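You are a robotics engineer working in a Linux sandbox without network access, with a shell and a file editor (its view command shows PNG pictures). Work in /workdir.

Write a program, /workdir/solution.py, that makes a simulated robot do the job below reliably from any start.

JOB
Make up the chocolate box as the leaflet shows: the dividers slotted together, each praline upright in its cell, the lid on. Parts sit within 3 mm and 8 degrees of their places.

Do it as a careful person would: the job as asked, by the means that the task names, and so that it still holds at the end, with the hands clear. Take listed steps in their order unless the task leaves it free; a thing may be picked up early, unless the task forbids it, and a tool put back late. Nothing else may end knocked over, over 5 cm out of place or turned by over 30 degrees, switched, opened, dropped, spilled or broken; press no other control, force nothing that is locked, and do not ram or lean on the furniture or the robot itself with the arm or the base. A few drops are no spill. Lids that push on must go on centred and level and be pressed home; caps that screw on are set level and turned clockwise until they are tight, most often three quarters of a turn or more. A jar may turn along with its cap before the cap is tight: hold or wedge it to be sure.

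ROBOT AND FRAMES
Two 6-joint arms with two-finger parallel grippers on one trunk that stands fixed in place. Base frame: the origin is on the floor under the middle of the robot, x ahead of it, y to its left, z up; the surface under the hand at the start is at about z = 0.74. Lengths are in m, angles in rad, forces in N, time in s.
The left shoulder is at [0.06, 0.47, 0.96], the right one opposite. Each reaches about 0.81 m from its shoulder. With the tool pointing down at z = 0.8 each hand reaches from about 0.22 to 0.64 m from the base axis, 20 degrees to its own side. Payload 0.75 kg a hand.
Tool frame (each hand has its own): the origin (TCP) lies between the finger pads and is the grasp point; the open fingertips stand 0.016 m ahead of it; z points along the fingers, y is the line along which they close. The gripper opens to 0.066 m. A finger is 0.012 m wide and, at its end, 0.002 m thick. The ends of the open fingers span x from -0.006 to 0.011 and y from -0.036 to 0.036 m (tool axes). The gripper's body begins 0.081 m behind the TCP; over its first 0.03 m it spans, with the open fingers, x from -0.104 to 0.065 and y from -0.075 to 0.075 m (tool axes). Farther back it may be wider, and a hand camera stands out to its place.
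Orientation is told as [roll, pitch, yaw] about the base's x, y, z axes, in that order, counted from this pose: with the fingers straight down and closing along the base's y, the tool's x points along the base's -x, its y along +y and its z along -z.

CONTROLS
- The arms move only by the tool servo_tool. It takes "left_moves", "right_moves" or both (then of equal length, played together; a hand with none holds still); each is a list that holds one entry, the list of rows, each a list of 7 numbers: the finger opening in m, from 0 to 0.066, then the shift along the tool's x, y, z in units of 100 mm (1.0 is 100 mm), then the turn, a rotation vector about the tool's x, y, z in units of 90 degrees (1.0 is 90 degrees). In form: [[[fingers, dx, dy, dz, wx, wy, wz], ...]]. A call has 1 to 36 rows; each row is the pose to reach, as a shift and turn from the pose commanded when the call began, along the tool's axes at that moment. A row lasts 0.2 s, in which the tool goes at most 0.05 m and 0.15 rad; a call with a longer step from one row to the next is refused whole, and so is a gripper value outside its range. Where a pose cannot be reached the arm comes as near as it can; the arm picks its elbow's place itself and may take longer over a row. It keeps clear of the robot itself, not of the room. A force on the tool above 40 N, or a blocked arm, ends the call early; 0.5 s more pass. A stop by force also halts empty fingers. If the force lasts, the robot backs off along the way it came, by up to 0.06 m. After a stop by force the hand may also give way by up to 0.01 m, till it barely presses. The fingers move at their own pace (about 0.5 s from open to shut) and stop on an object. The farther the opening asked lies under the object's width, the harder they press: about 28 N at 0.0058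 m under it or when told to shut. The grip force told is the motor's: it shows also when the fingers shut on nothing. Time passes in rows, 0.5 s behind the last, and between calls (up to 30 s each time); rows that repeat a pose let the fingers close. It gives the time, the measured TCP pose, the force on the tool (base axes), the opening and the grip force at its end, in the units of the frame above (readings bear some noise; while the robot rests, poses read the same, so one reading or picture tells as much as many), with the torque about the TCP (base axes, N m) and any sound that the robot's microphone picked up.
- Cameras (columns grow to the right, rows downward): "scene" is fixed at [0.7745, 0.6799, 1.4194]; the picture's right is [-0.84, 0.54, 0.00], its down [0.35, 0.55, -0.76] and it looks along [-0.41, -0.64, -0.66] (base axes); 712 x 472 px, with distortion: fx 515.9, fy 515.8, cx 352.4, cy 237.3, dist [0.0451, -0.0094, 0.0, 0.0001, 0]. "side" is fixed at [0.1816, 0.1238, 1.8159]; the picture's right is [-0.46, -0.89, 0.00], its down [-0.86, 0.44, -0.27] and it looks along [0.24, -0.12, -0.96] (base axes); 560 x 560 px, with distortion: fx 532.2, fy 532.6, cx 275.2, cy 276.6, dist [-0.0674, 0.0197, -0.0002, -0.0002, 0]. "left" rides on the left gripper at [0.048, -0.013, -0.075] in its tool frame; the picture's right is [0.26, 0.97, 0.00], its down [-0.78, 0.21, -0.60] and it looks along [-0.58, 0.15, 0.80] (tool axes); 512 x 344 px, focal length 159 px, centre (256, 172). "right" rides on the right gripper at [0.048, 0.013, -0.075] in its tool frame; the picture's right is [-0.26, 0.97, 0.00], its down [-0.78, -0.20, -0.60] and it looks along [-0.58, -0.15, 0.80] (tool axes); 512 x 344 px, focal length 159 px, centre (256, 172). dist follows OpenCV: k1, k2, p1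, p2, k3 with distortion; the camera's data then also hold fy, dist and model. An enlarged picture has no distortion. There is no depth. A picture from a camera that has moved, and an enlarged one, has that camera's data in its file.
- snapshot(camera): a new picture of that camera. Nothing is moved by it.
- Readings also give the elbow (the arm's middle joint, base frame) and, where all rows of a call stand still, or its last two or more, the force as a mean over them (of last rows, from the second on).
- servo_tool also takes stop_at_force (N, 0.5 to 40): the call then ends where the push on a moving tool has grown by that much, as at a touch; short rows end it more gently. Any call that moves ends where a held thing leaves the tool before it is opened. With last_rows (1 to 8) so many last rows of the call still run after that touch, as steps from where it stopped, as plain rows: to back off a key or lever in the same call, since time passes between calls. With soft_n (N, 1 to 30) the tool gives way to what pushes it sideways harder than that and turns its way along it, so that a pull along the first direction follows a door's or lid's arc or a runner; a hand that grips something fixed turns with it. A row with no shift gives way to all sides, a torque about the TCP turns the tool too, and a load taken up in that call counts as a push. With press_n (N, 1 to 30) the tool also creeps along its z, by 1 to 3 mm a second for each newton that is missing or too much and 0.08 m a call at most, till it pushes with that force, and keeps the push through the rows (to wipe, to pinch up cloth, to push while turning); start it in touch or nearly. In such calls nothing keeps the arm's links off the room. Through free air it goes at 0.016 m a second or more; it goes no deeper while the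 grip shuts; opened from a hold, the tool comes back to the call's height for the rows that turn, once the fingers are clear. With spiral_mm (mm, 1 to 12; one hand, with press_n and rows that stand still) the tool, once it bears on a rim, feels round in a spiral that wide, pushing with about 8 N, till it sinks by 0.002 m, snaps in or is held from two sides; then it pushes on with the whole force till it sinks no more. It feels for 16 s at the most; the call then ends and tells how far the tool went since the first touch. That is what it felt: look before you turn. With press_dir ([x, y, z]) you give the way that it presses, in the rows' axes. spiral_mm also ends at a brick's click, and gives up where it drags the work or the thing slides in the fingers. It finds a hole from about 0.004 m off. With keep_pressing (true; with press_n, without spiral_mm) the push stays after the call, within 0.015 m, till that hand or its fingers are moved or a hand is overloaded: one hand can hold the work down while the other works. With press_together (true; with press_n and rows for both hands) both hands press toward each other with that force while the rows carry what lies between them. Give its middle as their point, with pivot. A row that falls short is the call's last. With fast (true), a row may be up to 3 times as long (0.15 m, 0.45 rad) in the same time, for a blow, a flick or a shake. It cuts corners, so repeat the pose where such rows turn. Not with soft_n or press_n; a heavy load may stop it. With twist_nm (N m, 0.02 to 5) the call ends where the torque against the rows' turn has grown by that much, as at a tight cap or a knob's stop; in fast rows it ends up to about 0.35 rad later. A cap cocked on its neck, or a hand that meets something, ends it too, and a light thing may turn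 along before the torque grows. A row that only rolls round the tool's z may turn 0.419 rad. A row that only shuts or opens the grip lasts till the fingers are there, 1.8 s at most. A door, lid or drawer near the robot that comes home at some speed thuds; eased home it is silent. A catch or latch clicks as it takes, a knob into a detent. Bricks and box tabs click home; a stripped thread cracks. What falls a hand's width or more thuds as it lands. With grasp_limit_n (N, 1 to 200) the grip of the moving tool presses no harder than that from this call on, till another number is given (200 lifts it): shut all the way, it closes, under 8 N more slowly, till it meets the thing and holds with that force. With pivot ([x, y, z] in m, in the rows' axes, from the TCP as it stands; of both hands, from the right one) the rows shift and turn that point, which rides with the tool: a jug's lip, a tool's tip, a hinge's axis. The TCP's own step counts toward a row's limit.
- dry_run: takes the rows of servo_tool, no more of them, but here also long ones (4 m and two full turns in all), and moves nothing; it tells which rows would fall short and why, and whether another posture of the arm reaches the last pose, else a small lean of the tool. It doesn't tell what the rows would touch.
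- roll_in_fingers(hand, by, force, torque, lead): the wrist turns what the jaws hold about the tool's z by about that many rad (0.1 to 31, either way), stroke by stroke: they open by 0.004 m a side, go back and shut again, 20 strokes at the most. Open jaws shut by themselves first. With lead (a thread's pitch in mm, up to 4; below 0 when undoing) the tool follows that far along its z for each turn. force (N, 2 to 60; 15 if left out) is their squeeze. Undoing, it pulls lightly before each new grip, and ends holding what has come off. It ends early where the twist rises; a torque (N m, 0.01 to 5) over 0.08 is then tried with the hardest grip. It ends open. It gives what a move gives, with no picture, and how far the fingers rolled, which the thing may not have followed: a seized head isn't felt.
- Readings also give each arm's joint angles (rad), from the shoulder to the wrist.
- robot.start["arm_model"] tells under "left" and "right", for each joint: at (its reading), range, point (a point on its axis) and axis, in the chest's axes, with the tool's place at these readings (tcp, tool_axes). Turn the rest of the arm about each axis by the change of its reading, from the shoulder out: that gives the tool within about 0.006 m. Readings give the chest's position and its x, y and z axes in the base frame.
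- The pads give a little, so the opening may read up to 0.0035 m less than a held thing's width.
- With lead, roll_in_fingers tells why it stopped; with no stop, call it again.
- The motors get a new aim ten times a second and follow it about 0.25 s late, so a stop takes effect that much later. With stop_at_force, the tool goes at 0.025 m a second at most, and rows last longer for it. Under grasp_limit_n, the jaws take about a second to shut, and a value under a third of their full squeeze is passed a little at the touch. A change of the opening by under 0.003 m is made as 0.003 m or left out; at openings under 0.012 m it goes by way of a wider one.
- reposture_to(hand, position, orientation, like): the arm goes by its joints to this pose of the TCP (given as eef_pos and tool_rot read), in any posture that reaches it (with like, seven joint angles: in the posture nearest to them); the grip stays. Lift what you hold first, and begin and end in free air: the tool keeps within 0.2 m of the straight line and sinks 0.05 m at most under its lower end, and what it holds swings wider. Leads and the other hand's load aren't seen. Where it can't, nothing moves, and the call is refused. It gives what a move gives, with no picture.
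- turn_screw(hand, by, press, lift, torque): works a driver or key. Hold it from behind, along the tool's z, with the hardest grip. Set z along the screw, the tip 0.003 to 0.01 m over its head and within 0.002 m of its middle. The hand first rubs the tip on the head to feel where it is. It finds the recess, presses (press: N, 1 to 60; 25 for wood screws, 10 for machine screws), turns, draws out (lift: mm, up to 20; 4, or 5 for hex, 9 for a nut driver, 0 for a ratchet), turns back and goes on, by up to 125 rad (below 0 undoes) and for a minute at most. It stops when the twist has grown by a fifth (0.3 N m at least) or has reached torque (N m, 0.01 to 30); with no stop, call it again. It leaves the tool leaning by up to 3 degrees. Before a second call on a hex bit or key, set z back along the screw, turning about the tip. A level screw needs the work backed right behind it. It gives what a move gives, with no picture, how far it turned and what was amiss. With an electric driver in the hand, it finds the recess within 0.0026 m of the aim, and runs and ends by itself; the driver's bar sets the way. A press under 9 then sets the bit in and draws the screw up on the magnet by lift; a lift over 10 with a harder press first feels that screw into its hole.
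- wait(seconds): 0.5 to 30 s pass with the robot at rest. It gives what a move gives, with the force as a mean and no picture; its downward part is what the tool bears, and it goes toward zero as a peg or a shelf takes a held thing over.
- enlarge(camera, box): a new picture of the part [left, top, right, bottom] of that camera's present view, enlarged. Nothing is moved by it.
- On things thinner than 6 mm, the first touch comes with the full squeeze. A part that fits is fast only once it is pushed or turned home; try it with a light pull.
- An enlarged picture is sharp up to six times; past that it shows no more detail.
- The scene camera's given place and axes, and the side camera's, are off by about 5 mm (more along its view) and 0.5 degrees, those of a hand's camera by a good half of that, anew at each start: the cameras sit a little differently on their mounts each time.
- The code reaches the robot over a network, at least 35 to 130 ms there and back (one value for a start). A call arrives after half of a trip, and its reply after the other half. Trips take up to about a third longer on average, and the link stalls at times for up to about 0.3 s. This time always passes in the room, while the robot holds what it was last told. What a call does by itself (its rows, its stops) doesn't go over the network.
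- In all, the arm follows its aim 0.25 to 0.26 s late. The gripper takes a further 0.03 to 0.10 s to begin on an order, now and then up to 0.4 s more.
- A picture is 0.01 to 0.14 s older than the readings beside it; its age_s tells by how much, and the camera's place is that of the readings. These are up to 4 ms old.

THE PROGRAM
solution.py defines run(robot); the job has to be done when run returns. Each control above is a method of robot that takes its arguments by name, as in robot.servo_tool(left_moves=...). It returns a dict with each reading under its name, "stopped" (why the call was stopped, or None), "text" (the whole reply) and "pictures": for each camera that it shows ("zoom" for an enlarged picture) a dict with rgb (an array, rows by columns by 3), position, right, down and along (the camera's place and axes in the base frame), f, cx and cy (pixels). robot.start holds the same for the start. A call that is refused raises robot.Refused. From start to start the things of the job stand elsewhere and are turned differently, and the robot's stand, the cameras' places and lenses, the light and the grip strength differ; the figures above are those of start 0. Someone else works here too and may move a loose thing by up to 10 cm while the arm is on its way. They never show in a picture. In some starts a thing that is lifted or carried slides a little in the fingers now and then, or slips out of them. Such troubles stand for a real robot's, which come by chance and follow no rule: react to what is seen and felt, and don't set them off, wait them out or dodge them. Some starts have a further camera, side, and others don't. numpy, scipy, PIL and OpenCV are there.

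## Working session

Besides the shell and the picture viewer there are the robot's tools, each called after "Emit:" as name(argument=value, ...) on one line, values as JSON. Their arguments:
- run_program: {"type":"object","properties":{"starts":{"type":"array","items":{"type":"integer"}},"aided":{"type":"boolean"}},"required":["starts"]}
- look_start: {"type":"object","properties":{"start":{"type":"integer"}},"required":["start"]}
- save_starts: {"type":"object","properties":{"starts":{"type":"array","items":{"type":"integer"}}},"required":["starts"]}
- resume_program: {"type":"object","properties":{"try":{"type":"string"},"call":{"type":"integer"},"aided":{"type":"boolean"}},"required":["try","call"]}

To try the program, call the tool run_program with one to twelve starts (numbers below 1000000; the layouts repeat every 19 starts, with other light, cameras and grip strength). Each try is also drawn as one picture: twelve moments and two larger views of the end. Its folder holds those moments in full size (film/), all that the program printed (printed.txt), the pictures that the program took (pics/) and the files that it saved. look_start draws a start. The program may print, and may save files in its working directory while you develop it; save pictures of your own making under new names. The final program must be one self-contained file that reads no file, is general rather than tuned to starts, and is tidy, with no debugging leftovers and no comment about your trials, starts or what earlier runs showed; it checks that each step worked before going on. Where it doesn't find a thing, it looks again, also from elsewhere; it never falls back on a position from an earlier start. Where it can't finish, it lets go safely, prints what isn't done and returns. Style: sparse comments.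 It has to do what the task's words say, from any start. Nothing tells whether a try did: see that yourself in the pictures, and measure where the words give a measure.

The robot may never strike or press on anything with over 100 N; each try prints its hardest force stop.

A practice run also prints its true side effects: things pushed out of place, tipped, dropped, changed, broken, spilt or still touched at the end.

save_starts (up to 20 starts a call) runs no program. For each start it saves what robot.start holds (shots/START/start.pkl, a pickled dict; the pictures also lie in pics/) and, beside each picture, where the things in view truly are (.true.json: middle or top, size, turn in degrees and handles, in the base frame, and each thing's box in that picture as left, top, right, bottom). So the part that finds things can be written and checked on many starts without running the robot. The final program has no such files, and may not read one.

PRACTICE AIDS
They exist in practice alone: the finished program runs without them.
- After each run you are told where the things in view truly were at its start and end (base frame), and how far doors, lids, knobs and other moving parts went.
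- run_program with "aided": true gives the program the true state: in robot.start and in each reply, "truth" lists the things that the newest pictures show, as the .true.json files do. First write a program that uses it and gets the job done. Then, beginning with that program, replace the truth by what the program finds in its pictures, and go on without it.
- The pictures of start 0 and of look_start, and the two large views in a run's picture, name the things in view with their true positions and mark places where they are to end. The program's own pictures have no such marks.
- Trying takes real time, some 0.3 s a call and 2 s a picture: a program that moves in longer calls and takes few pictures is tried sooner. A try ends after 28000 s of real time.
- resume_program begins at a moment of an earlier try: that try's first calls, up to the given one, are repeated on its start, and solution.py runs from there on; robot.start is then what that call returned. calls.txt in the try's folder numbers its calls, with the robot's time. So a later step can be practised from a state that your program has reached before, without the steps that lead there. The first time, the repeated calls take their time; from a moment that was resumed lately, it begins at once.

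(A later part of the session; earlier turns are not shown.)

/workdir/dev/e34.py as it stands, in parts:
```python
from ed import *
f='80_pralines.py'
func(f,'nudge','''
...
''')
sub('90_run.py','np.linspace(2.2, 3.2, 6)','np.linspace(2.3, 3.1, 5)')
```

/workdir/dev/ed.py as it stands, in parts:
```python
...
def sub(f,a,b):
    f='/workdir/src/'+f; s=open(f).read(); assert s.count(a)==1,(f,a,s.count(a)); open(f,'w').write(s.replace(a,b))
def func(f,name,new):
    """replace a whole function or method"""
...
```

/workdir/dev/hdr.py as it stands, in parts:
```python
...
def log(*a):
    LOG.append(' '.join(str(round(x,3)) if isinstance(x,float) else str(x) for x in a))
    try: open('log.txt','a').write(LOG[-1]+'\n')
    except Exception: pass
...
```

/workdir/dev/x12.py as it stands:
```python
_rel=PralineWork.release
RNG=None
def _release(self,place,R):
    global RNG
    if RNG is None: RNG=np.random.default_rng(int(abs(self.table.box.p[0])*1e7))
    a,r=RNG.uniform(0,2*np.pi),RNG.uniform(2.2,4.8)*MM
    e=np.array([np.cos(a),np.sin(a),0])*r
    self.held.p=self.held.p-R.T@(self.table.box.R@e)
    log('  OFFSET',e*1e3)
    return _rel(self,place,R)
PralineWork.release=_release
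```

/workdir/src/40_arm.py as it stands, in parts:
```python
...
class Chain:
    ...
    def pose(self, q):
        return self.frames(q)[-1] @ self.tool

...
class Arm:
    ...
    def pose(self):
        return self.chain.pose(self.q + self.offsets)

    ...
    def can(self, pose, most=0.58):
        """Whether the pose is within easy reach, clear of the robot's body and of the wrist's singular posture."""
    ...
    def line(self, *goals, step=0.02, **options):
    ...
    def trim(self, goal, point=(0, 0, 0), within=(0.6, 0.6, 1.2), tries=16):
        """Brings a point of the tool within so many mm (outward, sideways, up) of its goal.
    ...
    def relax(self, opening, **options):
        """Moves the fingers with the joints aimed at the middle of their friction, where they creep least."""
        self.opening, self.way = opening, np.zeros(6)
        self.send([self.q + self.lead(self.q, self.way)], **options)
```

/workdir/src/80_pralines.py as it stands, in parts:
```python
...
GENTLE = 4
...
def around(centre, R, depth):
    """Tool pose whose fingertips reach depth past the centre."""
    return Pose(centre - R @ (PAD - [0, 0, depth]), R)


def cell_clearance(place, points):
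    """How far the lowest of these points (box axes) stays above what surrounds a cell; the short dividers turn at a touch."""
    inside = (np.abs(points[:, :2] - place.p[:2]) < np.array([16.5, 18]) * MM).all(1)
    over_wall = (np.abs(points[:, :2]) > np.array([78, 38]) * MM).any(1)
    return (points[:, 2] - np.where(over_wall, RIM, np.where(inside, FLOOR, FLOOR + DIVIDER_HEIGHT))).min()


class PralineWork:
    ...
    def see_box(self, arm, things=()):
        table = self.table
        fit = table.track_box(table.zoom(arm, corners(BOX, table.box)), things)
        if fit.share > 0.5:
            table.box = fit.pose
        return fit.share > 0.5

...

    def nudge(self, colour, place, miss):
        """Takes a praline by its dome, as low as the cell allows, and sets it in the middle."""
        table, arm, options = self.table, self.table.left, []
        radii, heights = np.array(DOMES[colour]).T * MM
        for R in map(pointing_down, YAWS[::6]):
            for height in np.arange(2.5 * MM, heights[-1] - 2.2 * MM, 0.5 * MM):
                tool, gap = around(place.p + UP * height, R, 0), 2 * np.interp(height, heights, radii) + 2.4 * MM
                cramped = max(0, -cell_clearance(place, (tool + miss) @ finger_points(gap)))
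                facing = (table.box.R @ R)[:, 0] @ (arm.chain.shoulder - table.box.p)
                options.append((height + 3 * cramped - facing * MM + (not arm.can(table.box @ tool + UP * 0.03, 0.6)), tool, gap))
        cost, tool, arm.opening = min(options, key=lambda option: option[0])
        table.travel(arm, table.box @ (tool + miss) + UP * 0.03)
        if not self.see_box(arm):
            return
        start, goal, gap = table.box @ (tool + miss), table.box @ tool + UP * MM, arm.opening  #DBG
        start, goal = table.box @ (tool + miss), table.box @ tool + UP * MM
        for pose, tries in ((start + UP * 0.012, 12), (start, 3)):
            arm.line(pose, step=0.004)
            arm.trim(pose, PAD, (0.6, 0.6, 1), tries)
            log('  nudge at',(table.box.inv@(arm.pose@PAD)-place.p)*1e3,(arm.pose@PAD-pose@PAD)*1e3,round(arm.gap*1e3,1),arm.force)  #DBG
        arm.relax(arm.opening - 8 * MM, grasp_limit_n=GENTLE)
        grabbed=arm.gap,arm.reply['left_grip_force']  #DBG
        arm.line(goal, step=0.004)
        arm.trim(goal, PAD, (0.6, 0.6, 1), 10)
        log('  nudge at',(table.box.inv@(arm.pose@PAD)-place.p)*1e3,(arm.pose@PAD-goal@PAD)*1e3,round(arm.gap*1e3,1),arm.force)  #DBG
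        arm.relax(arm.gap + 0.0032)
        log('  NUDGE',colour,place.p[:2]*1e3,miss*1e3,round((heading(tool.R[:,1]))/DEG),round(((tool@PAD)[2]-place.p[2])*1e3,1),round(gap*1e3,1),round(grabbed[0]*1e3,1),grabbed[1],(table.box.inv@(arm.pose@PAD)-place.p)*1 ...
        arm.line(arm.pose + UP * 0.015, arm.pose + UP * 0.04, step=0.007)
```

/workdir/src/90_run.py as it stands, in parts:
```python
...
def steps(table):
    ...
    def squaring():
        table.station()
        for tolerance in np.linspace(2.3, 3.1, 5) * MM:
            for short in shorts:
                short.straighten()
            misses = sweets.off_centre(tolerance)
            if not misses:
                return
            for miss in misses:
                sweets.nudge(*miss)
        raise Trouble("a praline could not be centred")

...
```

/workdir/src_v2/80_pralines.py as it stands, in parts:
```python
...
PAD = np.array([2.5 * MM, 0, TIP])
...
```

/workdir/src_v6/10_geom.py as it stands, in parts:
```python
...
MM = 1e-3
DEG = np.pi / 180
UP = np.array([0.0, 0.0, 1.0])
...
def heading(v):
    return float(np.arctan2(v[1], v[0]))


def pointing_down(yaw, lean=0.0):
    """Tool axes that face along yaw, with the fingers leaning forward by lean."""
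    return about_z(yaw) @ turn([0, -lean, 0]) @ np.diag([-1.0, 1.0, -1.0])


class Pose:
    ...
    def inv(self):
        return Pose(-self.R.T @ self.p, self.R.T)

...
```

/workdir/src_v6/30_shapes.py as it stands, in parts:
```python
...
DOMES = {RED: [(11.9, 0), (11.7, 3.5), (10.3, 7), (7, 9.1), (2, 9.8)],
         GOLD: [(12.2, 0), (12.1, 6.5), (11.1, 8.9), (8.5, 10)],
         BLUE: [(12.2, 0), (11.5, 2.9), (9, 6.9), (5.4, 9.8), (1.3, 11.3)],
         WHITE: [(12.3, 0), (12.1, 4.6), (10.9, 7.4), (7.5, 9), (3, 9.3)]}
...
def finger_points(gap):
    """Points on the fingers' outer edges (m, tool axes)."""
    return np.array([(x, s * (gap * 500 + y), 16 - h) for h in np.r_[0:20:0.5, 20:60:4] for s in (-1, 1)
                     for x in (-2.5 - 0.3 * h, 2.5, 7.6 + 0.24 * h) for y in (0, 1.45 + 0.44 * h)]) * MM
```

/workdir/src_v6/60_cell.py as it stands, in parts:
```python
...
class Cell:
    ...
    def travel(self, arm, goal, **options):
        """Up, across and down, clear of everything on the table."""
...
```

```bash
cd /workdir && python3 dev/n1.py 030 | cut -c1-200 | head -70
```

```text
100 c 1 (60.0, -20.0) true [2.1 1.3] seen [2.7 1.4] -> [0.1 0.2] [0.8 0. ] tilt 0.0 yaw 45.0 h 8.0 gap [20.5, 16.1, 0.0] hand [-0.2 -0.2] dz [-0.2  0.1  0.4] shorts [0.0, 0.0, 0.0] 
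100 c 2 (20.0, -20.0) true [-3.9  2.1] seen [-3.3  1.4] -> [-1.9  1.1] [-1.8  1.5] tilt 0.0 yaw 180.0 h 8.8 gap [25.3, 21.1, 0.1] hand [-0.3 -0.2] dz [0.4 0.7 0. ] shorts [0.0, 0.0, 0.0] 
100 c 3 (-20.0, -20.0) true [-3.9 -2.1] seen [-4.  -2.8] -> [-0.9 -0.1] [-0.9 -0.6] tilt 0.0 yaw -135.0 h 7.6 gap [19.3, 15.1, 0.1] hand [0.1 0.1] dz [-0.7 -0.5  0.1] shorts [0.0, 0.0, 0.0] 
100 c 4 (-60.0, -20.0) true [2.1 2.8] seen [1.7 2.3] -> [-0.9 -0.2] [-0.9  0.4] tilt 0.0 yaw 45.0 h 6.8 gap [25.3, 21.1, 0.2] hand [-0.1  0.1] dz [-0.1  0.1  0.7] shorts [0.0, 0.0, 0.0] 
100 c 3 (60.0, 20.0) true [-0.1  3.2] seen [0.5 2.4] -> [-1.1  1.2] [-0.8  1.1] tilt 0.0 yaw 90.0 h 6.4 gap [21.6, 18.0, 0.4] hand [-0.5  0.5] dz [ 0.1 -0.2  0.2] shorts [0.0, 0.0, 0.0] 
100 c 4 (20.0, 20.0) true [ 2.9 -0.9] seen [ 2.9 -1.5] -> [0.9 0.1] [ 1.6 -0.2] tilt 0.0 yaw -45.0 h 7.6 gap [23.9, 21.1, 0.1] hand [-0.4  0.2] dz [ 0.1 -0.1  0.2] shorts [0.0, 0.0, 0.0] 
100 c 2 (-20.0, 20.0) true [-3.1 -1.1] seen [-3.6 -1.3] -> [-3.1 -1.1] [-2.8 -1.2] tilt 0.0 yaw -180.0 h 8.8 gap [25.3, 20.2, 0.3] hand [-0.5  0. ] dz [-0.  -0.5  0.5] shorts [0.0, 0.0, 0.0] <<<
100 c 1 (-60.0, 20.0) true [-1.1  3.8] seen [-1.1  3.9] -> [-2.1 -2.2] [-1.7 -2.6] tilt 0.0 yaw 90.0 h 8.0 gap [20.5, 16.1, 0.1] hand [-2.3  0.7] dz [-0.6 -0.   0. ] shorts [0.0, 0.0, 0.0] <<<
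100 c 2 (20.0, -20.0) true [-1.9  1.1] seen [-1.8  1.5] -> [-0.9  0.1] [-0.6  0. ] tilt 0.0 yaw 135.0 h 8.0 gap [25.9, 20.2, 0.4] hand [-0.4 -0.6] dz [ 0.1  0.3 -0. ] shorts [0.0, 0.0, 0.0] 
100 c 2 (-20.0, 20.0) true [-3.1 -1.1] seen [-2.8 -1.2] -> [-1.1 -0.1] [-1.   0.3] tilt 0.0 yaw -135.0 h 8.4 gap [25.6, 19.7, 0.1] hand [-0.4  0.1] dz [-0.1 -0.2 -0.6] shorts [0.0, 0.0, 0.0] 
100 c 1 (-60.0, 20.0) true [-2.1 -2.2] seen [-1.7 -2.6] -> [-0.1 -1.2] [-0.3 -1.6] tilt 0.0 yaw -135.0 h 7.6 gap [21.7, 18.7, 0.0] hand [-1.1  0.5] dz [-0.  -0.1 -0.6] shorts [0.0, 0.0, 0.0] 
100 END [0.2 0.9 0.9 0.9 1.6 0.9 1.1 1.2] [6.2 5.2 6.  5.7 5.2 4.6 5.4 7.3] rounds 3 squared 0
101 c 1 (60.0, -20.0) true [2.3 1.2] seen [2.9 1.6] -> [ 1.1 -0.7] [0.6 0.8] tilt 0.0 yaw 45.0 h 8.0 gap [20.5, 16.7, 0.1] hand [-0.   1.2] dz [ 0.  -0.1  0.8] shorts [1.0, 0.0, 1.0] 
101 c 2 (20.0, -20.0) true [-3.3 -0.3] seen [-3.3 -0.5] -> [-0.5 -1. ] [ 0.3 -0.2] tilt 0.0 yaw -180.0 h 8.8 gap [25.3, 21.1, 1.1] hand [ 0.1 -0.5] dz [-0.5 -0.4  0.1] shorts [1.0, 0.0, 1.0] 
101 c 4 (-60.0, -20.0) true [-3.5 -0.3] seen [-3.7 -1.7] -> [0.2 3.1] [0.2 1.7] tilt 0.0 yaw -135.0 h 8.0 gap [22.2, 18.1, 0.0] hand [ 1.4 -0.2] dz [-0.3 -0.5  0.6] shorts [1.0, 0.0, 1.0] <<<
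101 c 3 (60.0, 20.0) true [-2.3  0.3] seen [-2.3  1.9] -> [-0.4 -0.9] [-1.1  0.8] tilt 0.0 yaw 135.0 h 6.8 gap [21.1, 16.3, 1.2] hand [0.3 0.6] dz [ 0.   0.8 -0.3] shorts [1.0, 0.0, 1.0] 
101 c 2 (-20.0, 20.0) true [-0.1  4.1] seen [-0.8  3.3] -> [1.9 0.7] [1.5 0.7] tilt 0.0 yaw 90.0 h 8.8 gap [25.3, 22.4, 0.0] hand [ 0.1 -0.6] dz [-0.1  0.7  0.5] shorts [1.0, 0.0, 1.0] 
101 c 1 (-60.0, 20.0) true [1.3 4.4] seen [1.1 3.8] -> [ 1.6 -0. ] [ 1.6 -0.8] tilt 0.0 yaw 90.0 h 8.0 gap [20.5, 14.1, 1.5] hand [-0.7  0.6] dz [ 0.7 -0.2 -0.1] shorts [1.0, 0.0, 1.0] 
101 END [1.3 1.1 2.6 3.1 1.  3.1 2.  1.6] [6.5 5.3 4.9 5.3 6.7 4.  4.9 7.3] rounds 2 squared 0
102 c 1 (-60.0, 20.0) true [-1.3 -2.7] seen [-1.2 -2.7] -> [-1.2 -2.4] [-1.1 -3. ] tilt 0.0 yaw -135.0 h 7.2 gap [23.0, 19.8, 0.1] hand [-0.2 -0.6] dz [-1.1  0.2  0.1] shorts [0.0, -1.0, -1.0] <<<
102 c 3 (20.0, 20.0) true [-1.7 -5.7] seen [-1.1 -5. ] -> [-1.  -0.9] [-1.4  0. ] tilt 0.0 yaw -90.0 h 5.6 gap [22.6, 18.2, 6.1] hand [-0.9 -1.1] dz [-0.4  0.3  0.8] shorts [0.0, -1.0, -1.0] 
102 c 4 (60.0, 20.0) true [0.7 3. ] seen [0.6 3.9] -> [1.  0.5] [0.4 1. ] tilt 0.0 yaw 90.0 h 8.0 gap [22.2, 19.0, 0.0] hand [-0.4 -0.8] dz [ 0.8 -0.2  0.3] shorts [0.0, -1.0, -1.0] 
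102 c 3 (-60.0, -20.0) true [-0.7  2.8] seen [-1.6  2.5] -> [1.1 1.9] [0.1 1.7] tilt 0.0 yaw 135.0 h 6.8 gap [21.1, 18.2, 0.1] hand [-0.8 -0.2] dz [-0.   0.   0.1] shorts [0.0, -1.0, -1.0] 
102 c 2 (20.0, -20.0) true [0.8 4.4] seen [0.6 4.1] -> [ 1.  -0.2] [0.7 0.1] tilt 0.0 yaw 90.0 h 8.4 gap [25.6, 19.2, 0.2] hand [0.5 0.5] dz [ 0.4 -0.   0.1] shorts [0.0, -1.0, -1.0] 
102 c 1 (60.0, -20.0) true [-2.2  0.7] seen [-2.4  1.4] -> [-1.4  0.9] [-1.8  0.6] tilt 0.0 yaw 135.0 h 6.8 gap [23.8, 19.5, 0.0] hand [ 0.2 -0. ] dz [-0.1  0.   0.7] shorts [0.0, -1.0, -1.0] 
102 c 1 (-60.0, 20.0) true [-1.2 -2.4] seen [-1.1 -3. ] -> [-0.8 -1. ] [-0.8 -0.7] tilt 0.0 yaw -90.0 h 6.0 gap [24.4, 20.3, 0.0] hand [-0.1  0.4] dz [0.4 0.1 0.1] shorts [0.0, -1.0, -1.0] 
102 c 4 (-20.0, -20.0) true [3.3 1. ] seen [2.6 1.1] -> [2.4 0.5] [1.8 0.6] tilt 0.0 yaw 45.0 h 7.6 gap [23.9, 20.0, 0.1] hand [0.2 0.1] dz [ 0.2  0.6 -0.3] shorts [0.0, -1.0, -1.0] <<<
102 END [1.3 2.  1.4 1.1 2.2 2.5 1.  1.7] [6.7 5.8 3.9 5.1 5.7 4.  3.5 7.3] rounds 4 squared 0
103 c 1 (60.0, -20.0) true [-3.1  2.6] seen [-3.4  2.3] -> [-2.4  2.3] [-2.6  1.5] tilt 0.0 yaw 135.0 h 7.2 gap [23.0, 18.9, 0.0] hand [0.2 0.8] dz [-0.6  0.5  0.7] shorts [1.0, 0.0, 0.0] <<<
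103 c 2 (20.0, -20.0) true [-2.1 -4.3] seen [-1.8 -4. ] -> [ 1.  -1.1] [ 1.5 -1.4] tilt 0.0 yaw -135.0 h 8.8 gap [25.3, 20.5, 1.3] hand [ 0.2 -0.8] dz [ 0.1  0.1 -0.2] shorts [1.0, 0.0, 0.0] 
103 c 3 (-20.0, -20.0) true [1.9 3.4] seen [1.9 2.6] -> [0.4 2.2] [0.7 1.2] tilt 0.0 yaw 45.0 h 5.6 gap [22.6, 19.7, 3.3] hand [0.4 0.8] dz [ 0.6 -0.7  0.2] shorts [1.0, 0.0, 0.0] <<<
103 c 4 (-60.0, -20.0) true [-4.6  1.4] seen [-4.8  1.7] -> [1.5 0.8] [1.5 0.9] tilt 0.0 yaw 180.0 h 8.0 gap [22.2, 18.4, 0.6] hand [-0.3 -0.1] dz [-0.  -0.  -0.5] shorts [1.0, 0.0, 0.0] 
103 c 4 (20.0, 20.0) true [-1.4 -4.3] seen [-0.7 -4.4] -> [-1.1  0.9] [-1.  1.] tilt 0.0 yaw -90.0 h 7.6 gap [23.9, 19.2, 0.1] hand [-0.5 -0.2] dz [-0.6 -0.3 -0. ] shorts [1.0, 0.0, 0.0] 
103 c 2 (-20.0, 20.0) true [2.8 1.2] seen [2.7 0.5] -> [2.6 1. ] [3.4 0.8] tilt 0.0 yaw 0.0 h 8.8 gap [25.3, 21.3, 0.0] hand [-1.6  0.5] dz [-0.1  0.9  0.8] shorts [1.0, 0.0, 0.0] <<<
103 c 1 (-60.0, 20.0) true [-1.3 -2.9] seen [-0.5 -2.6] -> [-0.8 -0.8] [-0.5 -0.4] tilt 0.0 yaw -90.0 h 6.0 gap [24.4, 19.7, 1.2] hand [ 0.4 -0.7] dz [ 0.8  0.  -0.5] shorts [1.0, 0.0, 0.0] 
103 c 1 (60.0, -20.0) true [-2.4  2.3] seen [-2.6  1.5] -> [-1.2  1.7] [-2.1  1.6] tilt 0.0 yaw 135.0 h 6.8 gap [23.8, 18.6, 0.0] hand [-0.3  0.4] dz [-0.1  0.   0.1] shorts [1.0, 0.0, 0.0] 
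103 c 3 (60.0, 20.0) true [-1.3 -3. ] seen [ 0.8 -2.2] -> [-1.9 -0.3] [-1.3  0.4] tilt 0.0 yaw -90.0 h 4.8 gap [23.6, 20.8, 0.0] hand [-1.1  0. ] dz [-0.1  0.6  0.9] shorts [1.0, 0.0, 0.0] 
103 c 2 (-20.0, 20.0) true [2.6 1. ] seen [3.4 0.8] -> [2.2 1.9] [1.7 2. ] tilt 0.0 yaw 0.0 h 8.8 gap [25.3, 20.5, 0.0] hand [-1.2 -0. ] dz [0.2 0.5 0.5] shorts [1.0, 0.0, 0.0] <<<
103 c 1 (60.0, -20.0) true [-1.2  1.7] seen [-2.1  1.6] -> [-0.6  0.9] [-1.6  0.8] tilt 0.0 yaw 135.0 h 6.4 gap [24.1, 20.8, 0.0] hand [0.6 0.7] dz [-0.4  0.4 -0.7] shorts [1.0, 0.0, 0.0] 
103 c 2 (-20.0, 20.0) true [2.2 1.9] seen [1.7 2. ] -> [0.4 0.9] [0.1 0.6] tilt 0.0 yaw 45.0 h 8.8 gap [25.3, 19.7, 0.3] hand [ 0.2 -0.1] dz [-0.3  0.3 -0. ] shorts [1.0, 0.0, 0.0] 
103 END [1.1 2.8 2.6 2.7 1.9 1.3 1.  0.9] [6.8 6.3 4.5 5.4 5.  4.6 5.4 7.7] rounds 4 squared 0
104 c 2 (20.0, -20.0) true [-1.5 -4.9] seen [-1.7 -4.2] -> [-1.6 -4. ] [-1.6 -4. ] tilt 0.0 yaw -90.0 h 8.8 gap [25.3, 21.1, 0.1] hand [ 0.6 -0.1] dz [-0.4  0.2 -0.1] shorts [0.0, 0.0, 1.0] <<<
104 c 3 (-20.0, -20.0) true [-0.9  0.7] seen [-1.6  1.6] -> [-0.9  0.8] [-1.2  0.1] tilt 0.0 yaw 135.0 h 5.6 gap [22.6, 17.9, 2.9] hand [0.2 0.3] dz [-0.4  0.2 -0.2] shorts [0.0, 0.0, 1.0] 
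104 c 4 (-60.0, -20.0) true [ 0.4 -4.6] seen [ 0.1 -3.7] -> [ 0.1 -0.5] [ 0.3 -0.4] tilt 0.0 yaw -90.0 h 8.0 gap [22.2, 18.7, 0.1] hand [ 0.7 -0. ] dz [-0.7 -0.6 -0.5] shorts [0.0, 0.0, 1.0] 
104 c 3 (60.0, 20.0) true [-0.9 -3.4] seen [ 0.1 -2.8] -> [0.9 0.6] [1.2 0.1] tilt 0.0 yaw -90.0 h 4.8 gap [23.6, 19.5, 2.2] hand [-0.2 -0.4] dz [-0.3 -0.1  0.3] shorts [0.0, 0.0, 1.0] 
104 c 4 (20.0, 20.0) true [-1.9 -4.9] seen [-1.8 -3.9] -> [-1.  -2.9] [-0.4 -2.9] tilt 0.0 yaw -135.0 h 6.8 gap [25.3, 22.2, 0.2] hand [ 0.1 -0.1] dz [0.7 0.5 0.4] shorts [0.0, 0.0, 1.0] <<<
104 c 2 (-20.0, 20.0) true [-3.2 -1.3] seen [-3.1 -0.5] -> [-3.2 -0.3] [-3.  -0.4] tilt 0.0 yaw -180.0 h 8.8 gap [25.3, 21.5, 0.0] hand [0.5 0.1] dz [ 0.2 -0.2  0.8] shorts [0.0, 0.0, 1.0] <<<
104 c 1 (-60.0, 20.0) true [2.6 1.6] seen [2.7 2.2] -> [ 0.8 -0.4] [1.  0.1] tilt 0.0 yaw 45.0 h 7.6 gap [21.7, 18.3, 0.1] hand [-0.5 -0.1] dz [0.5 0.4 0.2] shorts [0.0, 0.0, 1.0] 
104 c 2 (20.0, -20.0) true [-1.6 -4. ] seen [-1.6 -4. ] -> [-1.4 -3.9] [-1.2 -3.6] tilt 0.0 yaw -90.0 h 8.8 gap [25.3, 21.5, 0.0] hand [-0.2 -0.2] dz [-0.2  0.6  0.4] shorts [0.0, 0.0, 0.0] <<<
104 c 4 (20.0, 20.0) true [-1.  -2.9] seen [-0.4 -2.9] -> [-1.1 -1.8] [-0.4 -1. ] tilt 0.0 yaw -90.0 h 6.8 gap [25.3, 21.5, 0.1] hand [ 0.2 -0.6] dz [ 0.3  0.3 -0.4] shorts [0.0, 0.0, 0.0] 
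104 c 2 (-20.0, 20.0) true [-3.2 -0.3] seen [-3.  -0.4] -> [-3.3 -0.4] [-2.9 -0.4] tilt 0.0 yaw -180.0 h 8.8 gap [25.3, 21.5, 0.2] hand [-1.1  0.2] dz [ 0.5  0.1 -0.2] shorts [0.0, 0.0, 0.0] <<<
104 c 2 (20.0, -20.0) true [-1.4 -3.9] seen [-1.2 -3.6] -> [-0.3 -3.7] [-1.2 -3.6] tilt 0.0 yaw -90.0 h 8.8 gap [25.3, 21.8, 0.1] hand [ 0.4 -0. ] dz [-0.4  0.7  0.2] shorts [0.0, 0.0, 0.0] <<<
104 c 2 (-20.0, 20.0) true [-3.3 -0.4] seen [-2.9 -0.4] -> [-1.4 -0.4] [-1.2  0. ] tilt 0.0 yaw -180.0 h 8.8 gap [25.3, 21.8, 0.1] hand [-0.6  0. ] dz [0.1 0.  0.3] shorts [0.0, 0.0, 0.0] 
104 END [2.5 3.7 0.9 1.1 1.8 0.7 1.5 1.5] [5.4 6.6 4.3 6.8 5.4 5.5 6.6 6.8] rounds 4 squared 0
105 c 1 (-60.0, 20.0) true [-3.  -3.1] seen [-3.2 -3.3] -> [-1.  -1.1] [-1.  -1.4] tilt 0.0 yaw -135.0 h 8.0 gap [20.5, 16.8, 0.2] hand [ 0.7 -0.4] dz [ 0.  -0.4  0.4] shorts [0.0, 0.0, 0.0] 
105 c 2 (-20.0, 20.0) true [ 2. -3.] seen [ 1.9 -2.8] -> [-0. -1.] [-0.1 -1.1] tilt 0.0 yaw -45.0 h 8.0 gap [25.9, 19.2, 1.2] hand [ 0.2 -0. ] dz [ 0.5 -0.   0.5] shorts [0.0, 0.0, 0.0] 
105 c 3 (20.0, 20.0) true [2. 1.] seen [2.7 1.7] -> [ 1. -1.] [ 0.8 -0.9] tilt 0.0 yaw 45.0 h 6.8 gap [21.1, 17.3, 0.0] hand [0.3 0.8] dz [-0.1 -0.1 -0.1] shorts [0.0, 0.0, 0.0] 
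105 c 4 (60.0, 20.0) true [1.9 3.1] seen [2.5 3.4] -> [-0.   1.1] [-0.3  0.8] tilt 0.0 yaw 45.0 h 8.0 gap [22.2, 17.3, 0.1] hand [-0.3  0.8] dz [-0.2 -0.6  0.5] shorts [0.0, 0.0, 0.0] 
105 c 3 (-60.0, -20.0) true [ 2.1 -3.1] seen [ 2.3 -3.1] -> [ 0.  -1.1] [-0.5 -1.6] tilt 0.0 yaw -45.0 h 7.6 gap [19.3, 14.2, 0.0] hand [-0.1 -0.2] dz [-0.5 -0.3  0.5] shorts [0.0, 0.0, 0.0] 
105 c 4 (-20.0, -20.0) true [ 0. -2.] seen [-0.1 -2.7] -> [ 0. -1.] [-0. -2.] tilt 0.0 yaw -90.0 h 8.0 gap [22.2, 18.2, 0.0] hand [1.4 0. ] dz [-0.3  0.7  0.6] shorts [0.0, 0.0, 0.0] 
105 c 1 (60.0, -20.0) true [-2.   2.1] seen [-2.1  1.9] -> [-1.   1.1] [-0.8  1. ] tilt 0.0 yaw 135.0 h 6.4 gap [24.1, 19.4, 0.0] hand [1.6 1.2] dz [-0.8  0.1  0.4] shorts [0.0, 0.0, 0.0] 
105 END [1.5 1.  1.4 1.1 1.1 1.  2.2 1.5] [6.3 5.5 4.5 6.3 4.2 5.2 5.5 7.6] rounds 2 squared 0
106 c 1 (-60.0, 20.0) true [0.2 6.1] seen [0.2 5.7] -> [-0.3  1.1] [0.4 0.6] tilt 0.0 yaw 90.0 h 8.8 gap [17.9, 11.7, 1.5] hand [1.2 1. ] dz [-0.3 -0.4 -0.6] shorts [0.0, 0.0, 0.0] 
106 c 2 (-20.0, 20.0) true [ 2.6 -2.4] seen [ 2.1 -2.4] -> [ 1.2 -2.1] [ 1.3 -1.7] tilt 0.0 yaw -45.0 h 8.0 gap [25.9, 22.6, 0.1] hand [0.2 0.3] dz [ 0.7 -0.1  0.5] shorts [0.0, 0.0, 0.0] <<<
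106 c 4 (60.0, 20.0) true [-0.4  5. ] seen [-0.6  4.5] -> [-0.6  1.4] [-0.3  1.2] tilt 0.0 yaw 90.0 h 8.0 gap [22.2, 17.7, 0.1] hand [0.2 0.3] dz [0.  0.5 0.4] shorts [0.0, 0.0, 0.0] 
106 c 2 (20.0, -20.0) true [1.9 2.8] seen [2.3 2. ] -> [-1.  -0.1] [-0.4 -0.5] tilt 0.0 yaw 45.0 h 8.0 gap [25.9, 19.5, 0.6] hand [ 0.6 -0.3] dz [-0.4  0.8 -0.1] shorts [0.0, 0.0, 0.0] 
106 c 1 (60.0, -20.0) true [1.3 3. ] seen [1.4 2.3] -> [-0.7  0.6] [-0.3  0.7] tilt 0.0 yaw 45.0 h 7.6 gap [21.7, 18.3, 0.0] hand [-0.5  0.1] dz [0.  0.2 0.4] shorts [0.0, 0.0, 0.0] 
106 c 3 (-60.0, -20.0) true [1.6 2.7] seen [1.3 1.8] -> [-0.4  0.2] [-0.1 -0.9] tilt 0.0 yaw 45.0 h 5.6 gap [22.6, 18.9, 2.7] hand [ 0.2 -0.4] dz [ 0.4 -0.7 -0.4] shorts [0.0, 0.0, 0.0] 
106 END [1.7 1.7 2.4 1.6 0.4 2.5 0.4 1.2] [7.  5.5 5.  6.8 5.6 5.3 6.  6.4] rounds 3 squared 0
107 c 1 (60.0, -20.0) true [-6.9 -0.8] seen [-6.7 -0.9] -> [ 1.  -1.1] [ 0.2 -1.4] tilt 0.0 yaw -180.0 h 8.4 gap [19.2, 15.0, 0.0] hand [-0.2 -0. ] dz [-0.6  0.1  0.4] shorts [0.0, -1.0, 0.0] 
```

```bash
cd /workdir/dev && cat > e35.py <<'EOF'
from ed import *
f='80_pralines.py'
func(f,'nudge','''
    def nudge(self, colour, place, miss):
        """Takes the dome loosely between the fingertips, as low as the cell allows, and closes them over the middle."""
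        table, arm = self.table, self.table.left
        radii, heights = np.array(DOMES[colour]).T * MM
        yaw = round(heading(miss) / (45 * DEG)) * 45 * DEG
        for height in np.arange(4 * MM, heights[-1] - 2 * MM, 0.3 * MM):
            gap = 2 * np.interp(height, heights, radii) + 2.6 * MM
            ways = [around(place.p + UP * height, pointing_down(yaw + side * 90 * DEG), 0) for side in (-1, 1)]
            if min(cell_clearance(place, (tool + shift) @ finger_points(gap)) for tool in ways for shift in (0, 0.7 * miss)) > -MM:
                break
        tool = max(ways, key=lambda way: (arm.can(table.box @ way, 0.6), (table.box @ way).R[:, 0] @ (arm.chain.shoulder - table.box.p)))
        arm.opening = gap
        table.travel(arm, table.box @ (tool + 0.7 * miss) + UP * 0.03)
        if not self.see_box(arm):
            return
        for shift, tries in ((0.7 * miss + UP * 0.012, 12), (0.7 * miss, 3), (0, 8)):
            arm.line(table.box @ (tool + shift), step=0.004)
            arm.trim(table.box @ (tool + shift), PAD, (0.6, 0.6, 0.8), tries)
            log('  nudge at',(table.box.inv@(arm.pose@PAD)-place.p)*1e3,(arm.pose@PAD-table.box@(tool+shift)@PAD)*1e3,round(arm.gap*1e3,1),arm.force)  #DBG
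        arm.relax(gap - 5 * MM, grasp_limit_n=GENTLE)
        grabbed=arm.gap,arm.reply['left_grip_force']  #DBG
        arm.relax(max(gap, arm.gap + 0.0032))
        log('  NUDGE',colour,place.p[:2]*1e3,miss*1e3,round(yaw/DEG),round(height*1e3,1),round(gap*1e3,1),round(grabbed[0]*1e3,1),grabbed[1],(table.box.inv@(arm.pose@PAD)-place.p)*1e3,round(arm.gap*1e3,1),arm.reply['left_grip_force'])  #DBG
        arm.line(arm.pose + UP * 0.015, arm.pose + UP * 0.04, step=0.007)
''')
sub('90_run.py','''                sweets.nudge(*miss)
''','''                with suppress(Stopped):
                    sweets.nudge(*miss)
''')
EOF
PYTHONPATH=. python3 e35.py && cd .. && python3 build.py dev dev/x12.py
```

```text
2219 lines
```

Emit:
run_program(starts=[115,116,117,118,119,120,121,122], aided=true)

```text
start 115: the program ran to its end; ended at 897 s after 816 calls; force stops 0; side effects: none; picture: runs/034_start115/film.png
truly, at the start (base frame, m): chocolate box middle [0.522, 0.037, 0.755], turned 97.0 degrees; long divider middle [0.62, 0.272, 0.756], turned -90.0 degrees; short divider middle [0.55, 0.352, 0.756], turned -90.0 degrees; short divider middle [0.551, 0.232, 0.756], turned -90.0 degrees; short divider middle [0.486, 0.222, 0.756], turned -90.0 degrees; red praline middle [0.489, -0.145, 0.75], turned 105.0 degrees; gold praline middle [0.549, -0.206, 0.756], turned -149.0 degrees; blue praline middle [0.435, -0.294, 0.757], turned 80.0 degrees; white praline middle [0.358, -0.25, 0.756], turned 101.0 degrees; blue praline middle [0.5, -0.248, 0.757], turned 15.0 degrees; white praline middle [0.557, -0.425, 0.756], turned 144.0 degrees; gold praline middle [0.415, -0.351, 0.756], turned 154.0 degrees; red praline middle [0.41,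 -0.233, 0.756], turned 51.0 degrees; chocolate box lid middle [0.424, 0.406, 0.765], turned -96.0 degrees; chocolate box parts board middle [0.505, 0.292, 0.746], turned -90.0 degrees; chocolate box parts board middle [0.507, -0.302, 0.743], turned -89.0 degrees
truly, at the end (base frame, m): chocolate box middle [0.37, 0.038, 0.755], turned 89.0 degrees; long divider middle [0.37, 0.038, 0.753], turned -92.0 degrees; short divider middle [0.371, 0.038, 0.753], turned 180.0 degrees; short divider middle [0.371, 0.078, 0.753], turned 180.0 degrees; short divider middle [0.369, -0.002, 0.753], turned -179.0 degrees; red praline middle [0.349, -0.022, 0.753], turned 103.0 degrees; gold praline middle [0.351, 0.018, 0.753], turned -150.0 degrees; blue praline middle [0.389, 0.017, 0.754], turned 93.0 degrees; white praline middle [0.39, -0.022, 0.753], turned 116.0 degrees; blue praline middle [0.353, 0.096, 0.754], turned 92.0 degrees; white praline middle [0.35, 0.06, 0.753], turned -113.0 degrees; gold praline middle [0.39, 0.056, 0.753], turned -164.0 degrees; red praline middle [0.391, 0.096, 0.753], turned 65.0 degrees; chocolate box lid middle [0.371, 0.037, 0.776], turned -91.0 degrees; chocolate box parts board middle [0.507, -0.302, 0.743], turned -89.0 degrees; chocolate box parts board middle [0.508, 0.292, 0.746], turned -90.0 degrees
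The chocolate box is made up.

start 116: the program ran to its end; ended at 1144 s after 1009 calls; force stops 0; side effects: none; picture: runs/034_start116/film.png
truly, at the start (base frame, m): chocolate box middle [0.465, 0.044, 0.755], turned -91.0 degrees; long divider middle [0.55, 0.292, 0.756], turned -90.0 degrees; short divider middle [0.48, 0.372, 0.756], turned -90.0 degrees; short divider middle [0.479, 0.252, 0.756], turned -90.0 degrees; short divider middle [0.414, 0.243, 0.756], turned -90.0 degrees; red praline middle [0.318, -0.335, 0.756], turned 123.0 degrees; gold praline middle [0.449, -0.388, 0.753], turned -113.0 degrees; blue praline middle [0.52, -0.281, 0.757], turned -40.0 degrees; white praline middle [0.332, -0.274, 0.756], turned 103.0 degrees; blue praline middle [0.396, -0.355, 0.757], turned -33.0 degrees; white praline middle [0.313, -0.232, 0.756], turned -174.0 degrees; gold praline middle [0.435, -0.196, 0.756], turned -34.0 degrees; red praline middle [0.586, -0.277, 0.756], turned 94.0 degrees; chocolate box lid middle [0.312, 0.249, 0.764], turned 93.0 degrees; chocolate box parts board middle [0.448, -0.24, 0.743], turned -90.0 degrees; chocolate box parts board middle [0.435, 0.313, 0.746], turned -90.0 degrees
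truly, at the end (base frame, m): chocolate box middle [0.32, 0.015, 0.755], turned -91.0 degrees; long divider middle [0.32, 0.015, 0.753], turned -91.0 degrees; short divider middle [0.32, 0.014, 0.753], turned 179.0 degrees; short divider middle [0.319, -0.026, 0.754], turned 178.0 degrees; short divider middle [0.321, 0.055, 0.753], turned 179.0 degrees; red praline middle [0.343, 0.074, 0.753], turned 163.0 degrees; gold praline middle [0.301, -0.004, 0.753], turned -152.0 degrees; blue praline middle [0.302, 0.074, 0.754], turned 59.0 degrees; white praline middle [0.339, -0.045, 0.753], turned 120.0 degrees; blue praline middle [0.339, -0.008, 0.754], turned -2.0 degrees; white praline middle [0.302, 0.034, 0.753], turned 170.0 degrees; gold praline middle [0.34, 0.035, 0.753], turned -16.0 degrees; red praline middle [0.3, -0.045, 0.753], turned 148.0 degrees; chocolate box lid middle [0.319, 0.015, 0.776], turned 89.0 degrees; chocolate box parts board middle [0.44, 0.312, 0.746], turned -90.0 degrees; chocolate box parts board middle [0.448, -0.24, 0.743], turned -90.0 degrees
The chocolate box is made up.

start 117: the program ran to its end; ended at 1040 s after 915 calls; force stops 0; side effects: none; picture: runs/034_start117/film.png
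truly, at the start (base frame, m): chocolate box middle [0.515, 0.122, 0.755], turned 157.0 degrees; long divider middle [0.574, 0.383, 0.756], turned -86.0 degrees; short divider middle [0.498, 0.457, 0.756], turned -86.0 degrees; short divider middle [0.507, 0.338, 0.756], turned -86.0 degrees; short divider middle [0.443, 0.323, 0.756], turned -86.0 degrees; red praline middle [0.27, -0.236, 0.751], turned 93.0 degrees; gold praline middle [0.491, -0.261, 0.756], turned 99.0 degrees; blue praline middle [0.329, -0.06, 0.757], turned -133.0 degrees; white praline middle [0.466, -0.023, 0.75], turned -46.0 degrees; blue praline middle [0.56, -0.239, 0.757], turned 115.0 degrees; white praline middle [0.394, -0.108, 0.756], turned 106.0 degrees; gold praline middle [0.41, -0.236, 0.756], turned -143.0 degrees; red praline middle [0.367, -0.323, 0.756], turned 58.0 degrees; chocolate box lid middle [0.36, 0.387, 0.765], turned -86.0 degrees; chocolate box parts board middle [0.451, -0.198, 0.743], turned -95.0 degrees
truly, at the end (base frame, m): chocolate box middle [0.371, 0.053, 0.755], turned 149.0 degrees; long divider middle [0.371, 0.053, 0.753], turned -31.0 degrees; short divider middle [0.371, 0.053, 0.753], turned 59.0 degrees; short divider middle [0.337, 0.073, 0.753], turned 59.0 degrees; short divider middle [0.406, 0.033, 0.753], turned 59.0 degrees; red praline middle [0.412, 0.003, 0.753], turned 104.0 degrees; gold praline middle [0.379, 0.025, 0.753], turned 77.0 degrees; blue praline middle [0.398, 0.061, 0.754], turned -132.0 degrees; white praline middle [0.343, 0.044, 0.753], turned 14.0 degrees; blue praline middle [0.309, 0.065, 0.754], turned 175.0 degrees; white praline middle [0.432, 0.04, 0.753], turned 105.0 degrees; gold praline middle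 [0.365, 0.078, 0.753], turned -113.0 degrees; red praline middle [0.328, 0.101, 0.753], turned 87.0 degrees; chocolate box lid middle [0.37, 0.052, 0.776], turned -31.0 degrees; chocolate box parts board middle [0.457, 0.395, 0.746], turned -86.0 degrees; chocolate box parts board middle [0.451, -0.198, 0.743], turned -95.0 degrees
The chocolate box is made up.

start 118: the program ran to its end; ended at 897 s after 829 calls; force stops 0; side effects: none; picture: runs/034_start118/film.png
truly, at the start (base frame, m): chocolate box middle [0.498, 0.15, 0.755], turned 138.0 degrees; long divider middle [0.539, 0.391, 0.756], turned -93.0 degrees; short divider middle [0.473, 0.474, 0.756], turned -93.0 degrees; short divider middle [0.467, 0.354, 0.756], turned -93.0 degrees; short divider middle [0.402, 0.348, 0.756], turned -93.0 degrees; red praline middle [0.33, -0.011, 0.756], turned 171.0 degrees; gold praline middle [0.404, -0.213, 0.756], turned -50.0 degrees; blue praline middle [0.594, -0.226, 0.757], turned 154.0 degrees; white praline middle [0.414, -0.277, 0.756], turned -54.0 degrees; blue praline middle [0.459, -0.21, 0.757], turned -151.0 degrees; white praline middle [0.39, -0.005, 0.756], turned 64.0 degrees; gold praline middle [0.595, -0.165, 0.756], turned 29.0 degrees; red praline middle [0.544, -0.14, 0.756], turned 108.0 degrees; chocolate box lid middle [0.363, 0.488, 0.765], turned -29.0 degrees; chocolate box parts board middle [0.459, -0.148, 0.743], turned -97.0 degrees; chocolate box parts board middle [0.425, 0.417, 0.746], turned -93.0 degrees
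truly, at the end (base frame, m): chocolate box middle [0.382, 0.079, 0.755], turned 149.0 degrees; long divider middle [0.382, 0.08, 0.754], turned -31.0 degrees; short divider middle [0.382, 0.08, 0.753], turned -121.0 degrees; short divider middle [0.416, 0.059, 0.753], turned 58.0 degrees; short divider middle [0.348, 0.1, 0.753], turned 59.0 degrees; red praline middle [0.342, 0.128, 0.753], turned -177.0 degrees; gold praline middle [0.376, 0.109, 0.753], turned -3.0 degrees; blue praline middle [0.321, 0.095, 0.754], turned -163.0 degrees; white praline middle [0.444, 0.064, 0.753], turned -27.0 degrees; blue praline middle [0.41, 0.088, 0.754], turned -137.0 degrees; white praline middle [0.357, 0.073, 0.753], turned 64.0 degrees; gold praline middle [0.391, 0.051, 0.753], turned 58.0 degrees; red praline middle [0.425, 0.031, 0.753], turned 120.0 degrees; chocolate box lid middle [0.381, 0.079, 0.776], turned -31.0 degrees; chocolate box parts board middle [0.422, 0.417, 0.746], turned -94.0 degrees; chocolate box parts board middle [0.459, -0.148, 0.743], turned -97.0 degrees
The chocolate box is made up.

start 119: the program ran to its end; ended at 1095 s after 971 calls; force stops 0; side effects: none; picture: runs/034_start119/film.png
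truly, at the start (base frame, m): chocolate box middle [0.491, 0.096, 0.755], turned -26.0 degrees; long divider middle [0.571, 0.342, 0.756], turned -87.0 degrees; short divider middle [0.497, 0.417, 0.756], turned -87.0 degrees; short divider middle [0.504, 0.298, 0.756], turned -87.0 degrees; short divider middle [0.44, 0.284, 0.756], turned -87.0 degrees; red praline middle [0.36, -0.317, 0.756], turned -16.0 degrees; gold praline middle [0.561, -0.235, 0.756], turned -120.0 degrees; blue praline middle [0.465, -0.129, 0.757], turned 67.0 degrees; white praline middle [0.597, -0.032, 0.75], turned 165.0 degrees; blue praline middle [0.448, -0.336, 0.757], turned 11.0 degrees; white praline middle [0.573, -0.172, 0.756], turned 21.0 degrees; gold praline middle [0.467, -0.278, 0.756], turned -116.0 degrees; red praline middle [0.3, -0.324, 0.756], turned -123.0 degrees; chocolate box lid middle [0.374, 0.418, 0.765], turned -174.0 degrees; chocolate box parts board middle [0.443, -0.208, 0.743], turned -91.0 degrees
truly, at the end (base frame, m): chocolate box middle [0.31, 0.027, 0.755], turned -91.0 degrees; long divider middle [0.31, 0.027, 0.753], turned -91.0 degrees; short divider middle [0.31, 0.027, 0.754], turned 176.0 degrees; short divider middle [0.31, -0.013, 0.753], turned 179.0 degrees; short divider middle [0.311, 0.067, 0.753], turned 179.0 degrees; red praline middle [0.288, -0.032, 0.753], turned -1.0 degrees; gold praline middle [0.29, 0.009, 0.753], turned -105.0 degrees; blue praline middle [0.292, 0.087, 0.754], turned 123.0 degrees; white praline middle [0.289, 0.048, 0.753], turned 79.0 degrees; blue praline middle [0.329, 0.005, 0.754], turned 42.0 degrees; white praline middle [0.33, -0.033, 0.753], turned 47.0 degrees; gold praline middle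 [0.332, 0.047, 0.753], turned -104.0 degrees; red praline middle [0.333, 0.085, 0.753], turned -63.0 degrees; chocolate box lid middle [0.309, 0.028, 0.776], turned 89.0 degrees; chocolate box parts board middle [0.453, 0.355, 0.746], turned -86.0 degrees; chocolate box parts board middle [0.443, -0.208, 0.743], turned -91.0 degrees
The chocolate box is made up.

start 120: the program ran to its end; ended at 1129 s after 935 calls; force stops 0; side effects: none; picture: runs/034_start120/film.png
truly, at the start (base frame, m): chocolate box middle [0.502, 0.14, 0.755], turned -114.0 degrees; long divider middle [0.613, 0.37, 0.756], turned -90.0 degrees; short divider middle [0.543, 0.45, 0.756], turned -90.0 degrees; short divider middle [0.543, 0.33, 0.756], turned -90.0 degrees; short divider middle [0.478, 0.32, 0.756], turned -90.0 degrees; red praline middle [0.537, -0.17, 0.756], turned 89.0 degrees; gold praline middle [0.356, -0.039, 0.753], turned -109.0 degrees; blue praline middle [0.339, -0.269, 0.755], turned 108.0 degrees; white praline middle [0.6, -0.213, 0.756], turned -158.0 degrees; blue praline middle [0.362, -0.186, 0.757], turned -68.0 degrees; white praline middle [0.46, -0.158, 0.756], turned -105.0 degrees; gold praline middle [0.659, -0.154, 0.753], turned 170.0 degrees; red praline middle [0.483, -0.337, 0.754], turned -6.0 degrees; chocolate box lid middle [0.399, 0.379, 0.765], turned 91.0 degrees; chocolate box parts board middle [0.498, -0.19, 0.743], turned -90.0 degrees; chocolate box parts board middle [0.498, 0.39, 0.746], turned -90.0 degrees
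truly, at the end (base frame, m): chocolate box middle [0.404, 0.071, 0.755], turned -31.0 degrees; long divider middle [0.404, 0.071, 0.753], turned -30.0 degrees; short divider middle [0.404, 0.071, 0.753], turned 59.0 degrees; short divider middle [0.369, 0.091, 0.753], turned 60.0 degrees; short divider middle [0.439, 0.051, 0.753], turned 62.0 degrees; red praline middle [0.361, 0.119, 0.753], turned 123.0 degrees; gold praline middle [0.398, 0.098, 0.753], turned -150.0 degrees; blue praline middle [0.342, 0.084, 0.754], turned -179.0 degrees; white praline middle [0.377, 0.065, 0.753], turned -130.0 degrees; blue praline middle [0.431, 0.077, 0.754], turned -38.0 degrees; white praline middle [0.467, 0.057, 0.753], turned -104.0 degrees; gold praline middle [0.412, 0.044, 0.753], turned -135.0 degrees; red praline middle [0.444, 0.022, 0.753], turned -55.0 degrees; chocolate box lid middle [0.403, 0.072, 0.776], turned 149.0 degrees; chocolate box parts board middle [0.496, 0.39, 0.746], turned -90.0 degrees; chocolate box parts board middle [0.498, -0.19, 0.743], turned -90.0 degrees
The chocolate box is made up.

start 121: the program ran to its end; ended at 1080 s after 913 calls; force stops 0; side effects: none; picture: runs/034_start121/film.png
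truly, at the start (base frame, m): chocolate box middle [0.497, 0.159, 0.755], turned -170.0 degrees; long divider middle [0.563, 0.4, 0.756], turned -89.0 degrees; short divider middle [0.492, 0.48, 0.756], turned -89.0 degrees; short divider middle [0.493, 0.36, 0.756], turned -89.0 degrees; short divider middle [0.428, 0.349, 0.756], turned -89.0 degrees; red praline middle [0.461, -0.217, 0.756], turned -42.0 degrees; gold praline middle [0.275, -0.088, 0.752], turned 93.0 degrees; blue praline middle [0.625, -0.021, 0.75], turned -8.0 degrees; white praline middle [0.558, -0.093, 0.756], turned 44.0 degrees; blue praline middle [0.404, -0.15, 0.757], turned -157.0 degrees; white praline middle [0.518, -0.24, 0.756], turned -8.0 degrees; gold praline middle [0.303, -0.133, 0.756], turned -149.0 degrees; red praline middle [0.486, -0.09, 0.756], turned -13.0 degrees; chocolate box lid middle [0.323, 0.502, 0.764], turned 88.0 degrees; chocolate box parts board middle [0.45, -0.163, 0.743], turned -87.0 degrees
truly, at the end (base frame, m): chocolate box middle [0.363, 0.062, 0.755], turned 149.0 degrees; long divider middle [0.363, 0.062, 0.753], turned -31.0 degrees; short divider middle [0.363, 0.062, 0.754], turned -121.0 degrees; short divider middle [0.397, 0.041, 0.753], turned 59.0 degrees; short divider middle [0.329, 0.083, 0.753], turned 59.0 degrees; red praline middle [0.322, 0.111, 0.753], turned 0.0 degrees; gold praline middle [0.372, 0.033, 0.753], turned 148.0 degrees; blue praline middle [0.302, 0.078, 0.754], turned -18.0 degrees; white praline middle [0.334, 0.056, 0.753], turned 73.0 degrees; blue praline middle [0.392, 0.07, 0.754], turned -143.0 degrees; white praline middle [0.423, 0.047, 0.753], turned 6.0 degrees; gold praline middle [0.358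, 0.089, 0.753], turned -165.0 degrees; red praline middle [0.404, 0.014, 0.753], turned -30.0 degrees; chocolate box lid middle [0.363, 0.062, 0.776], turned -31.0 degrees; chocolate box parts board middle [0.444, 0.419, 0.746], turned -89.0 degrees; chocolate box parts board middle [0.445, -0.171, 0.743], turned -89.0 degrees
The chocolate box is made up.

start 122: the program ran to its end; ended at 991 s after 883 calls; force stops 0; side effects: none; picture: runs/034_start122/film.png
truly, at the start (base frame, m): chocolate box middle [0.507, 0.097, 0.755], turned -91.0 degrees; long divider middle [0.557, 0.42, 0.756], turned -80.0 degrees; short divider middle [0.475, 0.487, 0.756], turned -80.0 degrees; short divider middle [0.495, 0.368, 0.756], turned -80.0 degrees; short divider middle [0.433, 0.348, 0.756], turned -80.0 degrees; red praline middle [0.596, -0.017, 0.754], turned 32.0 degrees; gold praline middle [0.523, -0.171, 0.756], turned 20.0 degrees; blue praline middle [0.292, -0.057, 0.757], turned 137.0 degrees; white praline middle [0.322, -0.096, 0.756], turned -87.0 degrees; blue praline middle [0.568, -0.212, 0.757], turned 167.0 degrees; white praline middle [0.325, -0.231, 0.756], turned 178.0 degrees; gold praline middle [0.366, -0.046, 0.756], turned -95.0 degrees; red praline middle [0.393, -0.205, 0.756], turned 65.0 degrees; chocolate box lid middle [0.364, 0.332, 0.765], turned 91.0 degrees; chocolate box parts board middle [0.453, -0.168, 0.743], turned -83.0 degrees; chocolate box parts board middle [0.441, 0.42, 0.746], turned -80.0 degrees
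truly, at the end (base frame, m): chocolate box middle [0.366, 0.058, 0.755], turned -30.0 degrees; long divider middle [0.367, 0.058, 0.753], turned -30.0 degrees; short divider middle [0.367, 0.058, 0.753], turned 60.0 degrees; short divider middle [0.332, 0.078, 0.753], turned 60.0 degrees; short divider middle [0.402, 0.038, 0.753], turned 60.0 degrees; gold praline middle [0.375, 0.031, 0.753], turned 45.0 degrees; blue praline middle [0.395, 0.066, 0.754], turned 122.0 degrees; white praline middle [0.341, 0.051, 0.753], turned -87.0 degrees; blue praline middle [0.305, 0.072, 0.754], turned -133.0 degrees; gold praline middle [0.36, 0.087, 0.753], turned -93.0 degrees; red praline middle [0.326, 0.106, 0.753], turned 108.0 degrees; chocolate box lid middle [0.365, 0.058, 0.776], turned 150.0 degrees; chocolate box parts board middle [0.441, 0.42, 0.746], turned -80.0 degrees; chocolate box parts board middle [0.453, -0.168, 0.743], turned -83.0 degrees
The chocolate box is made up.
```

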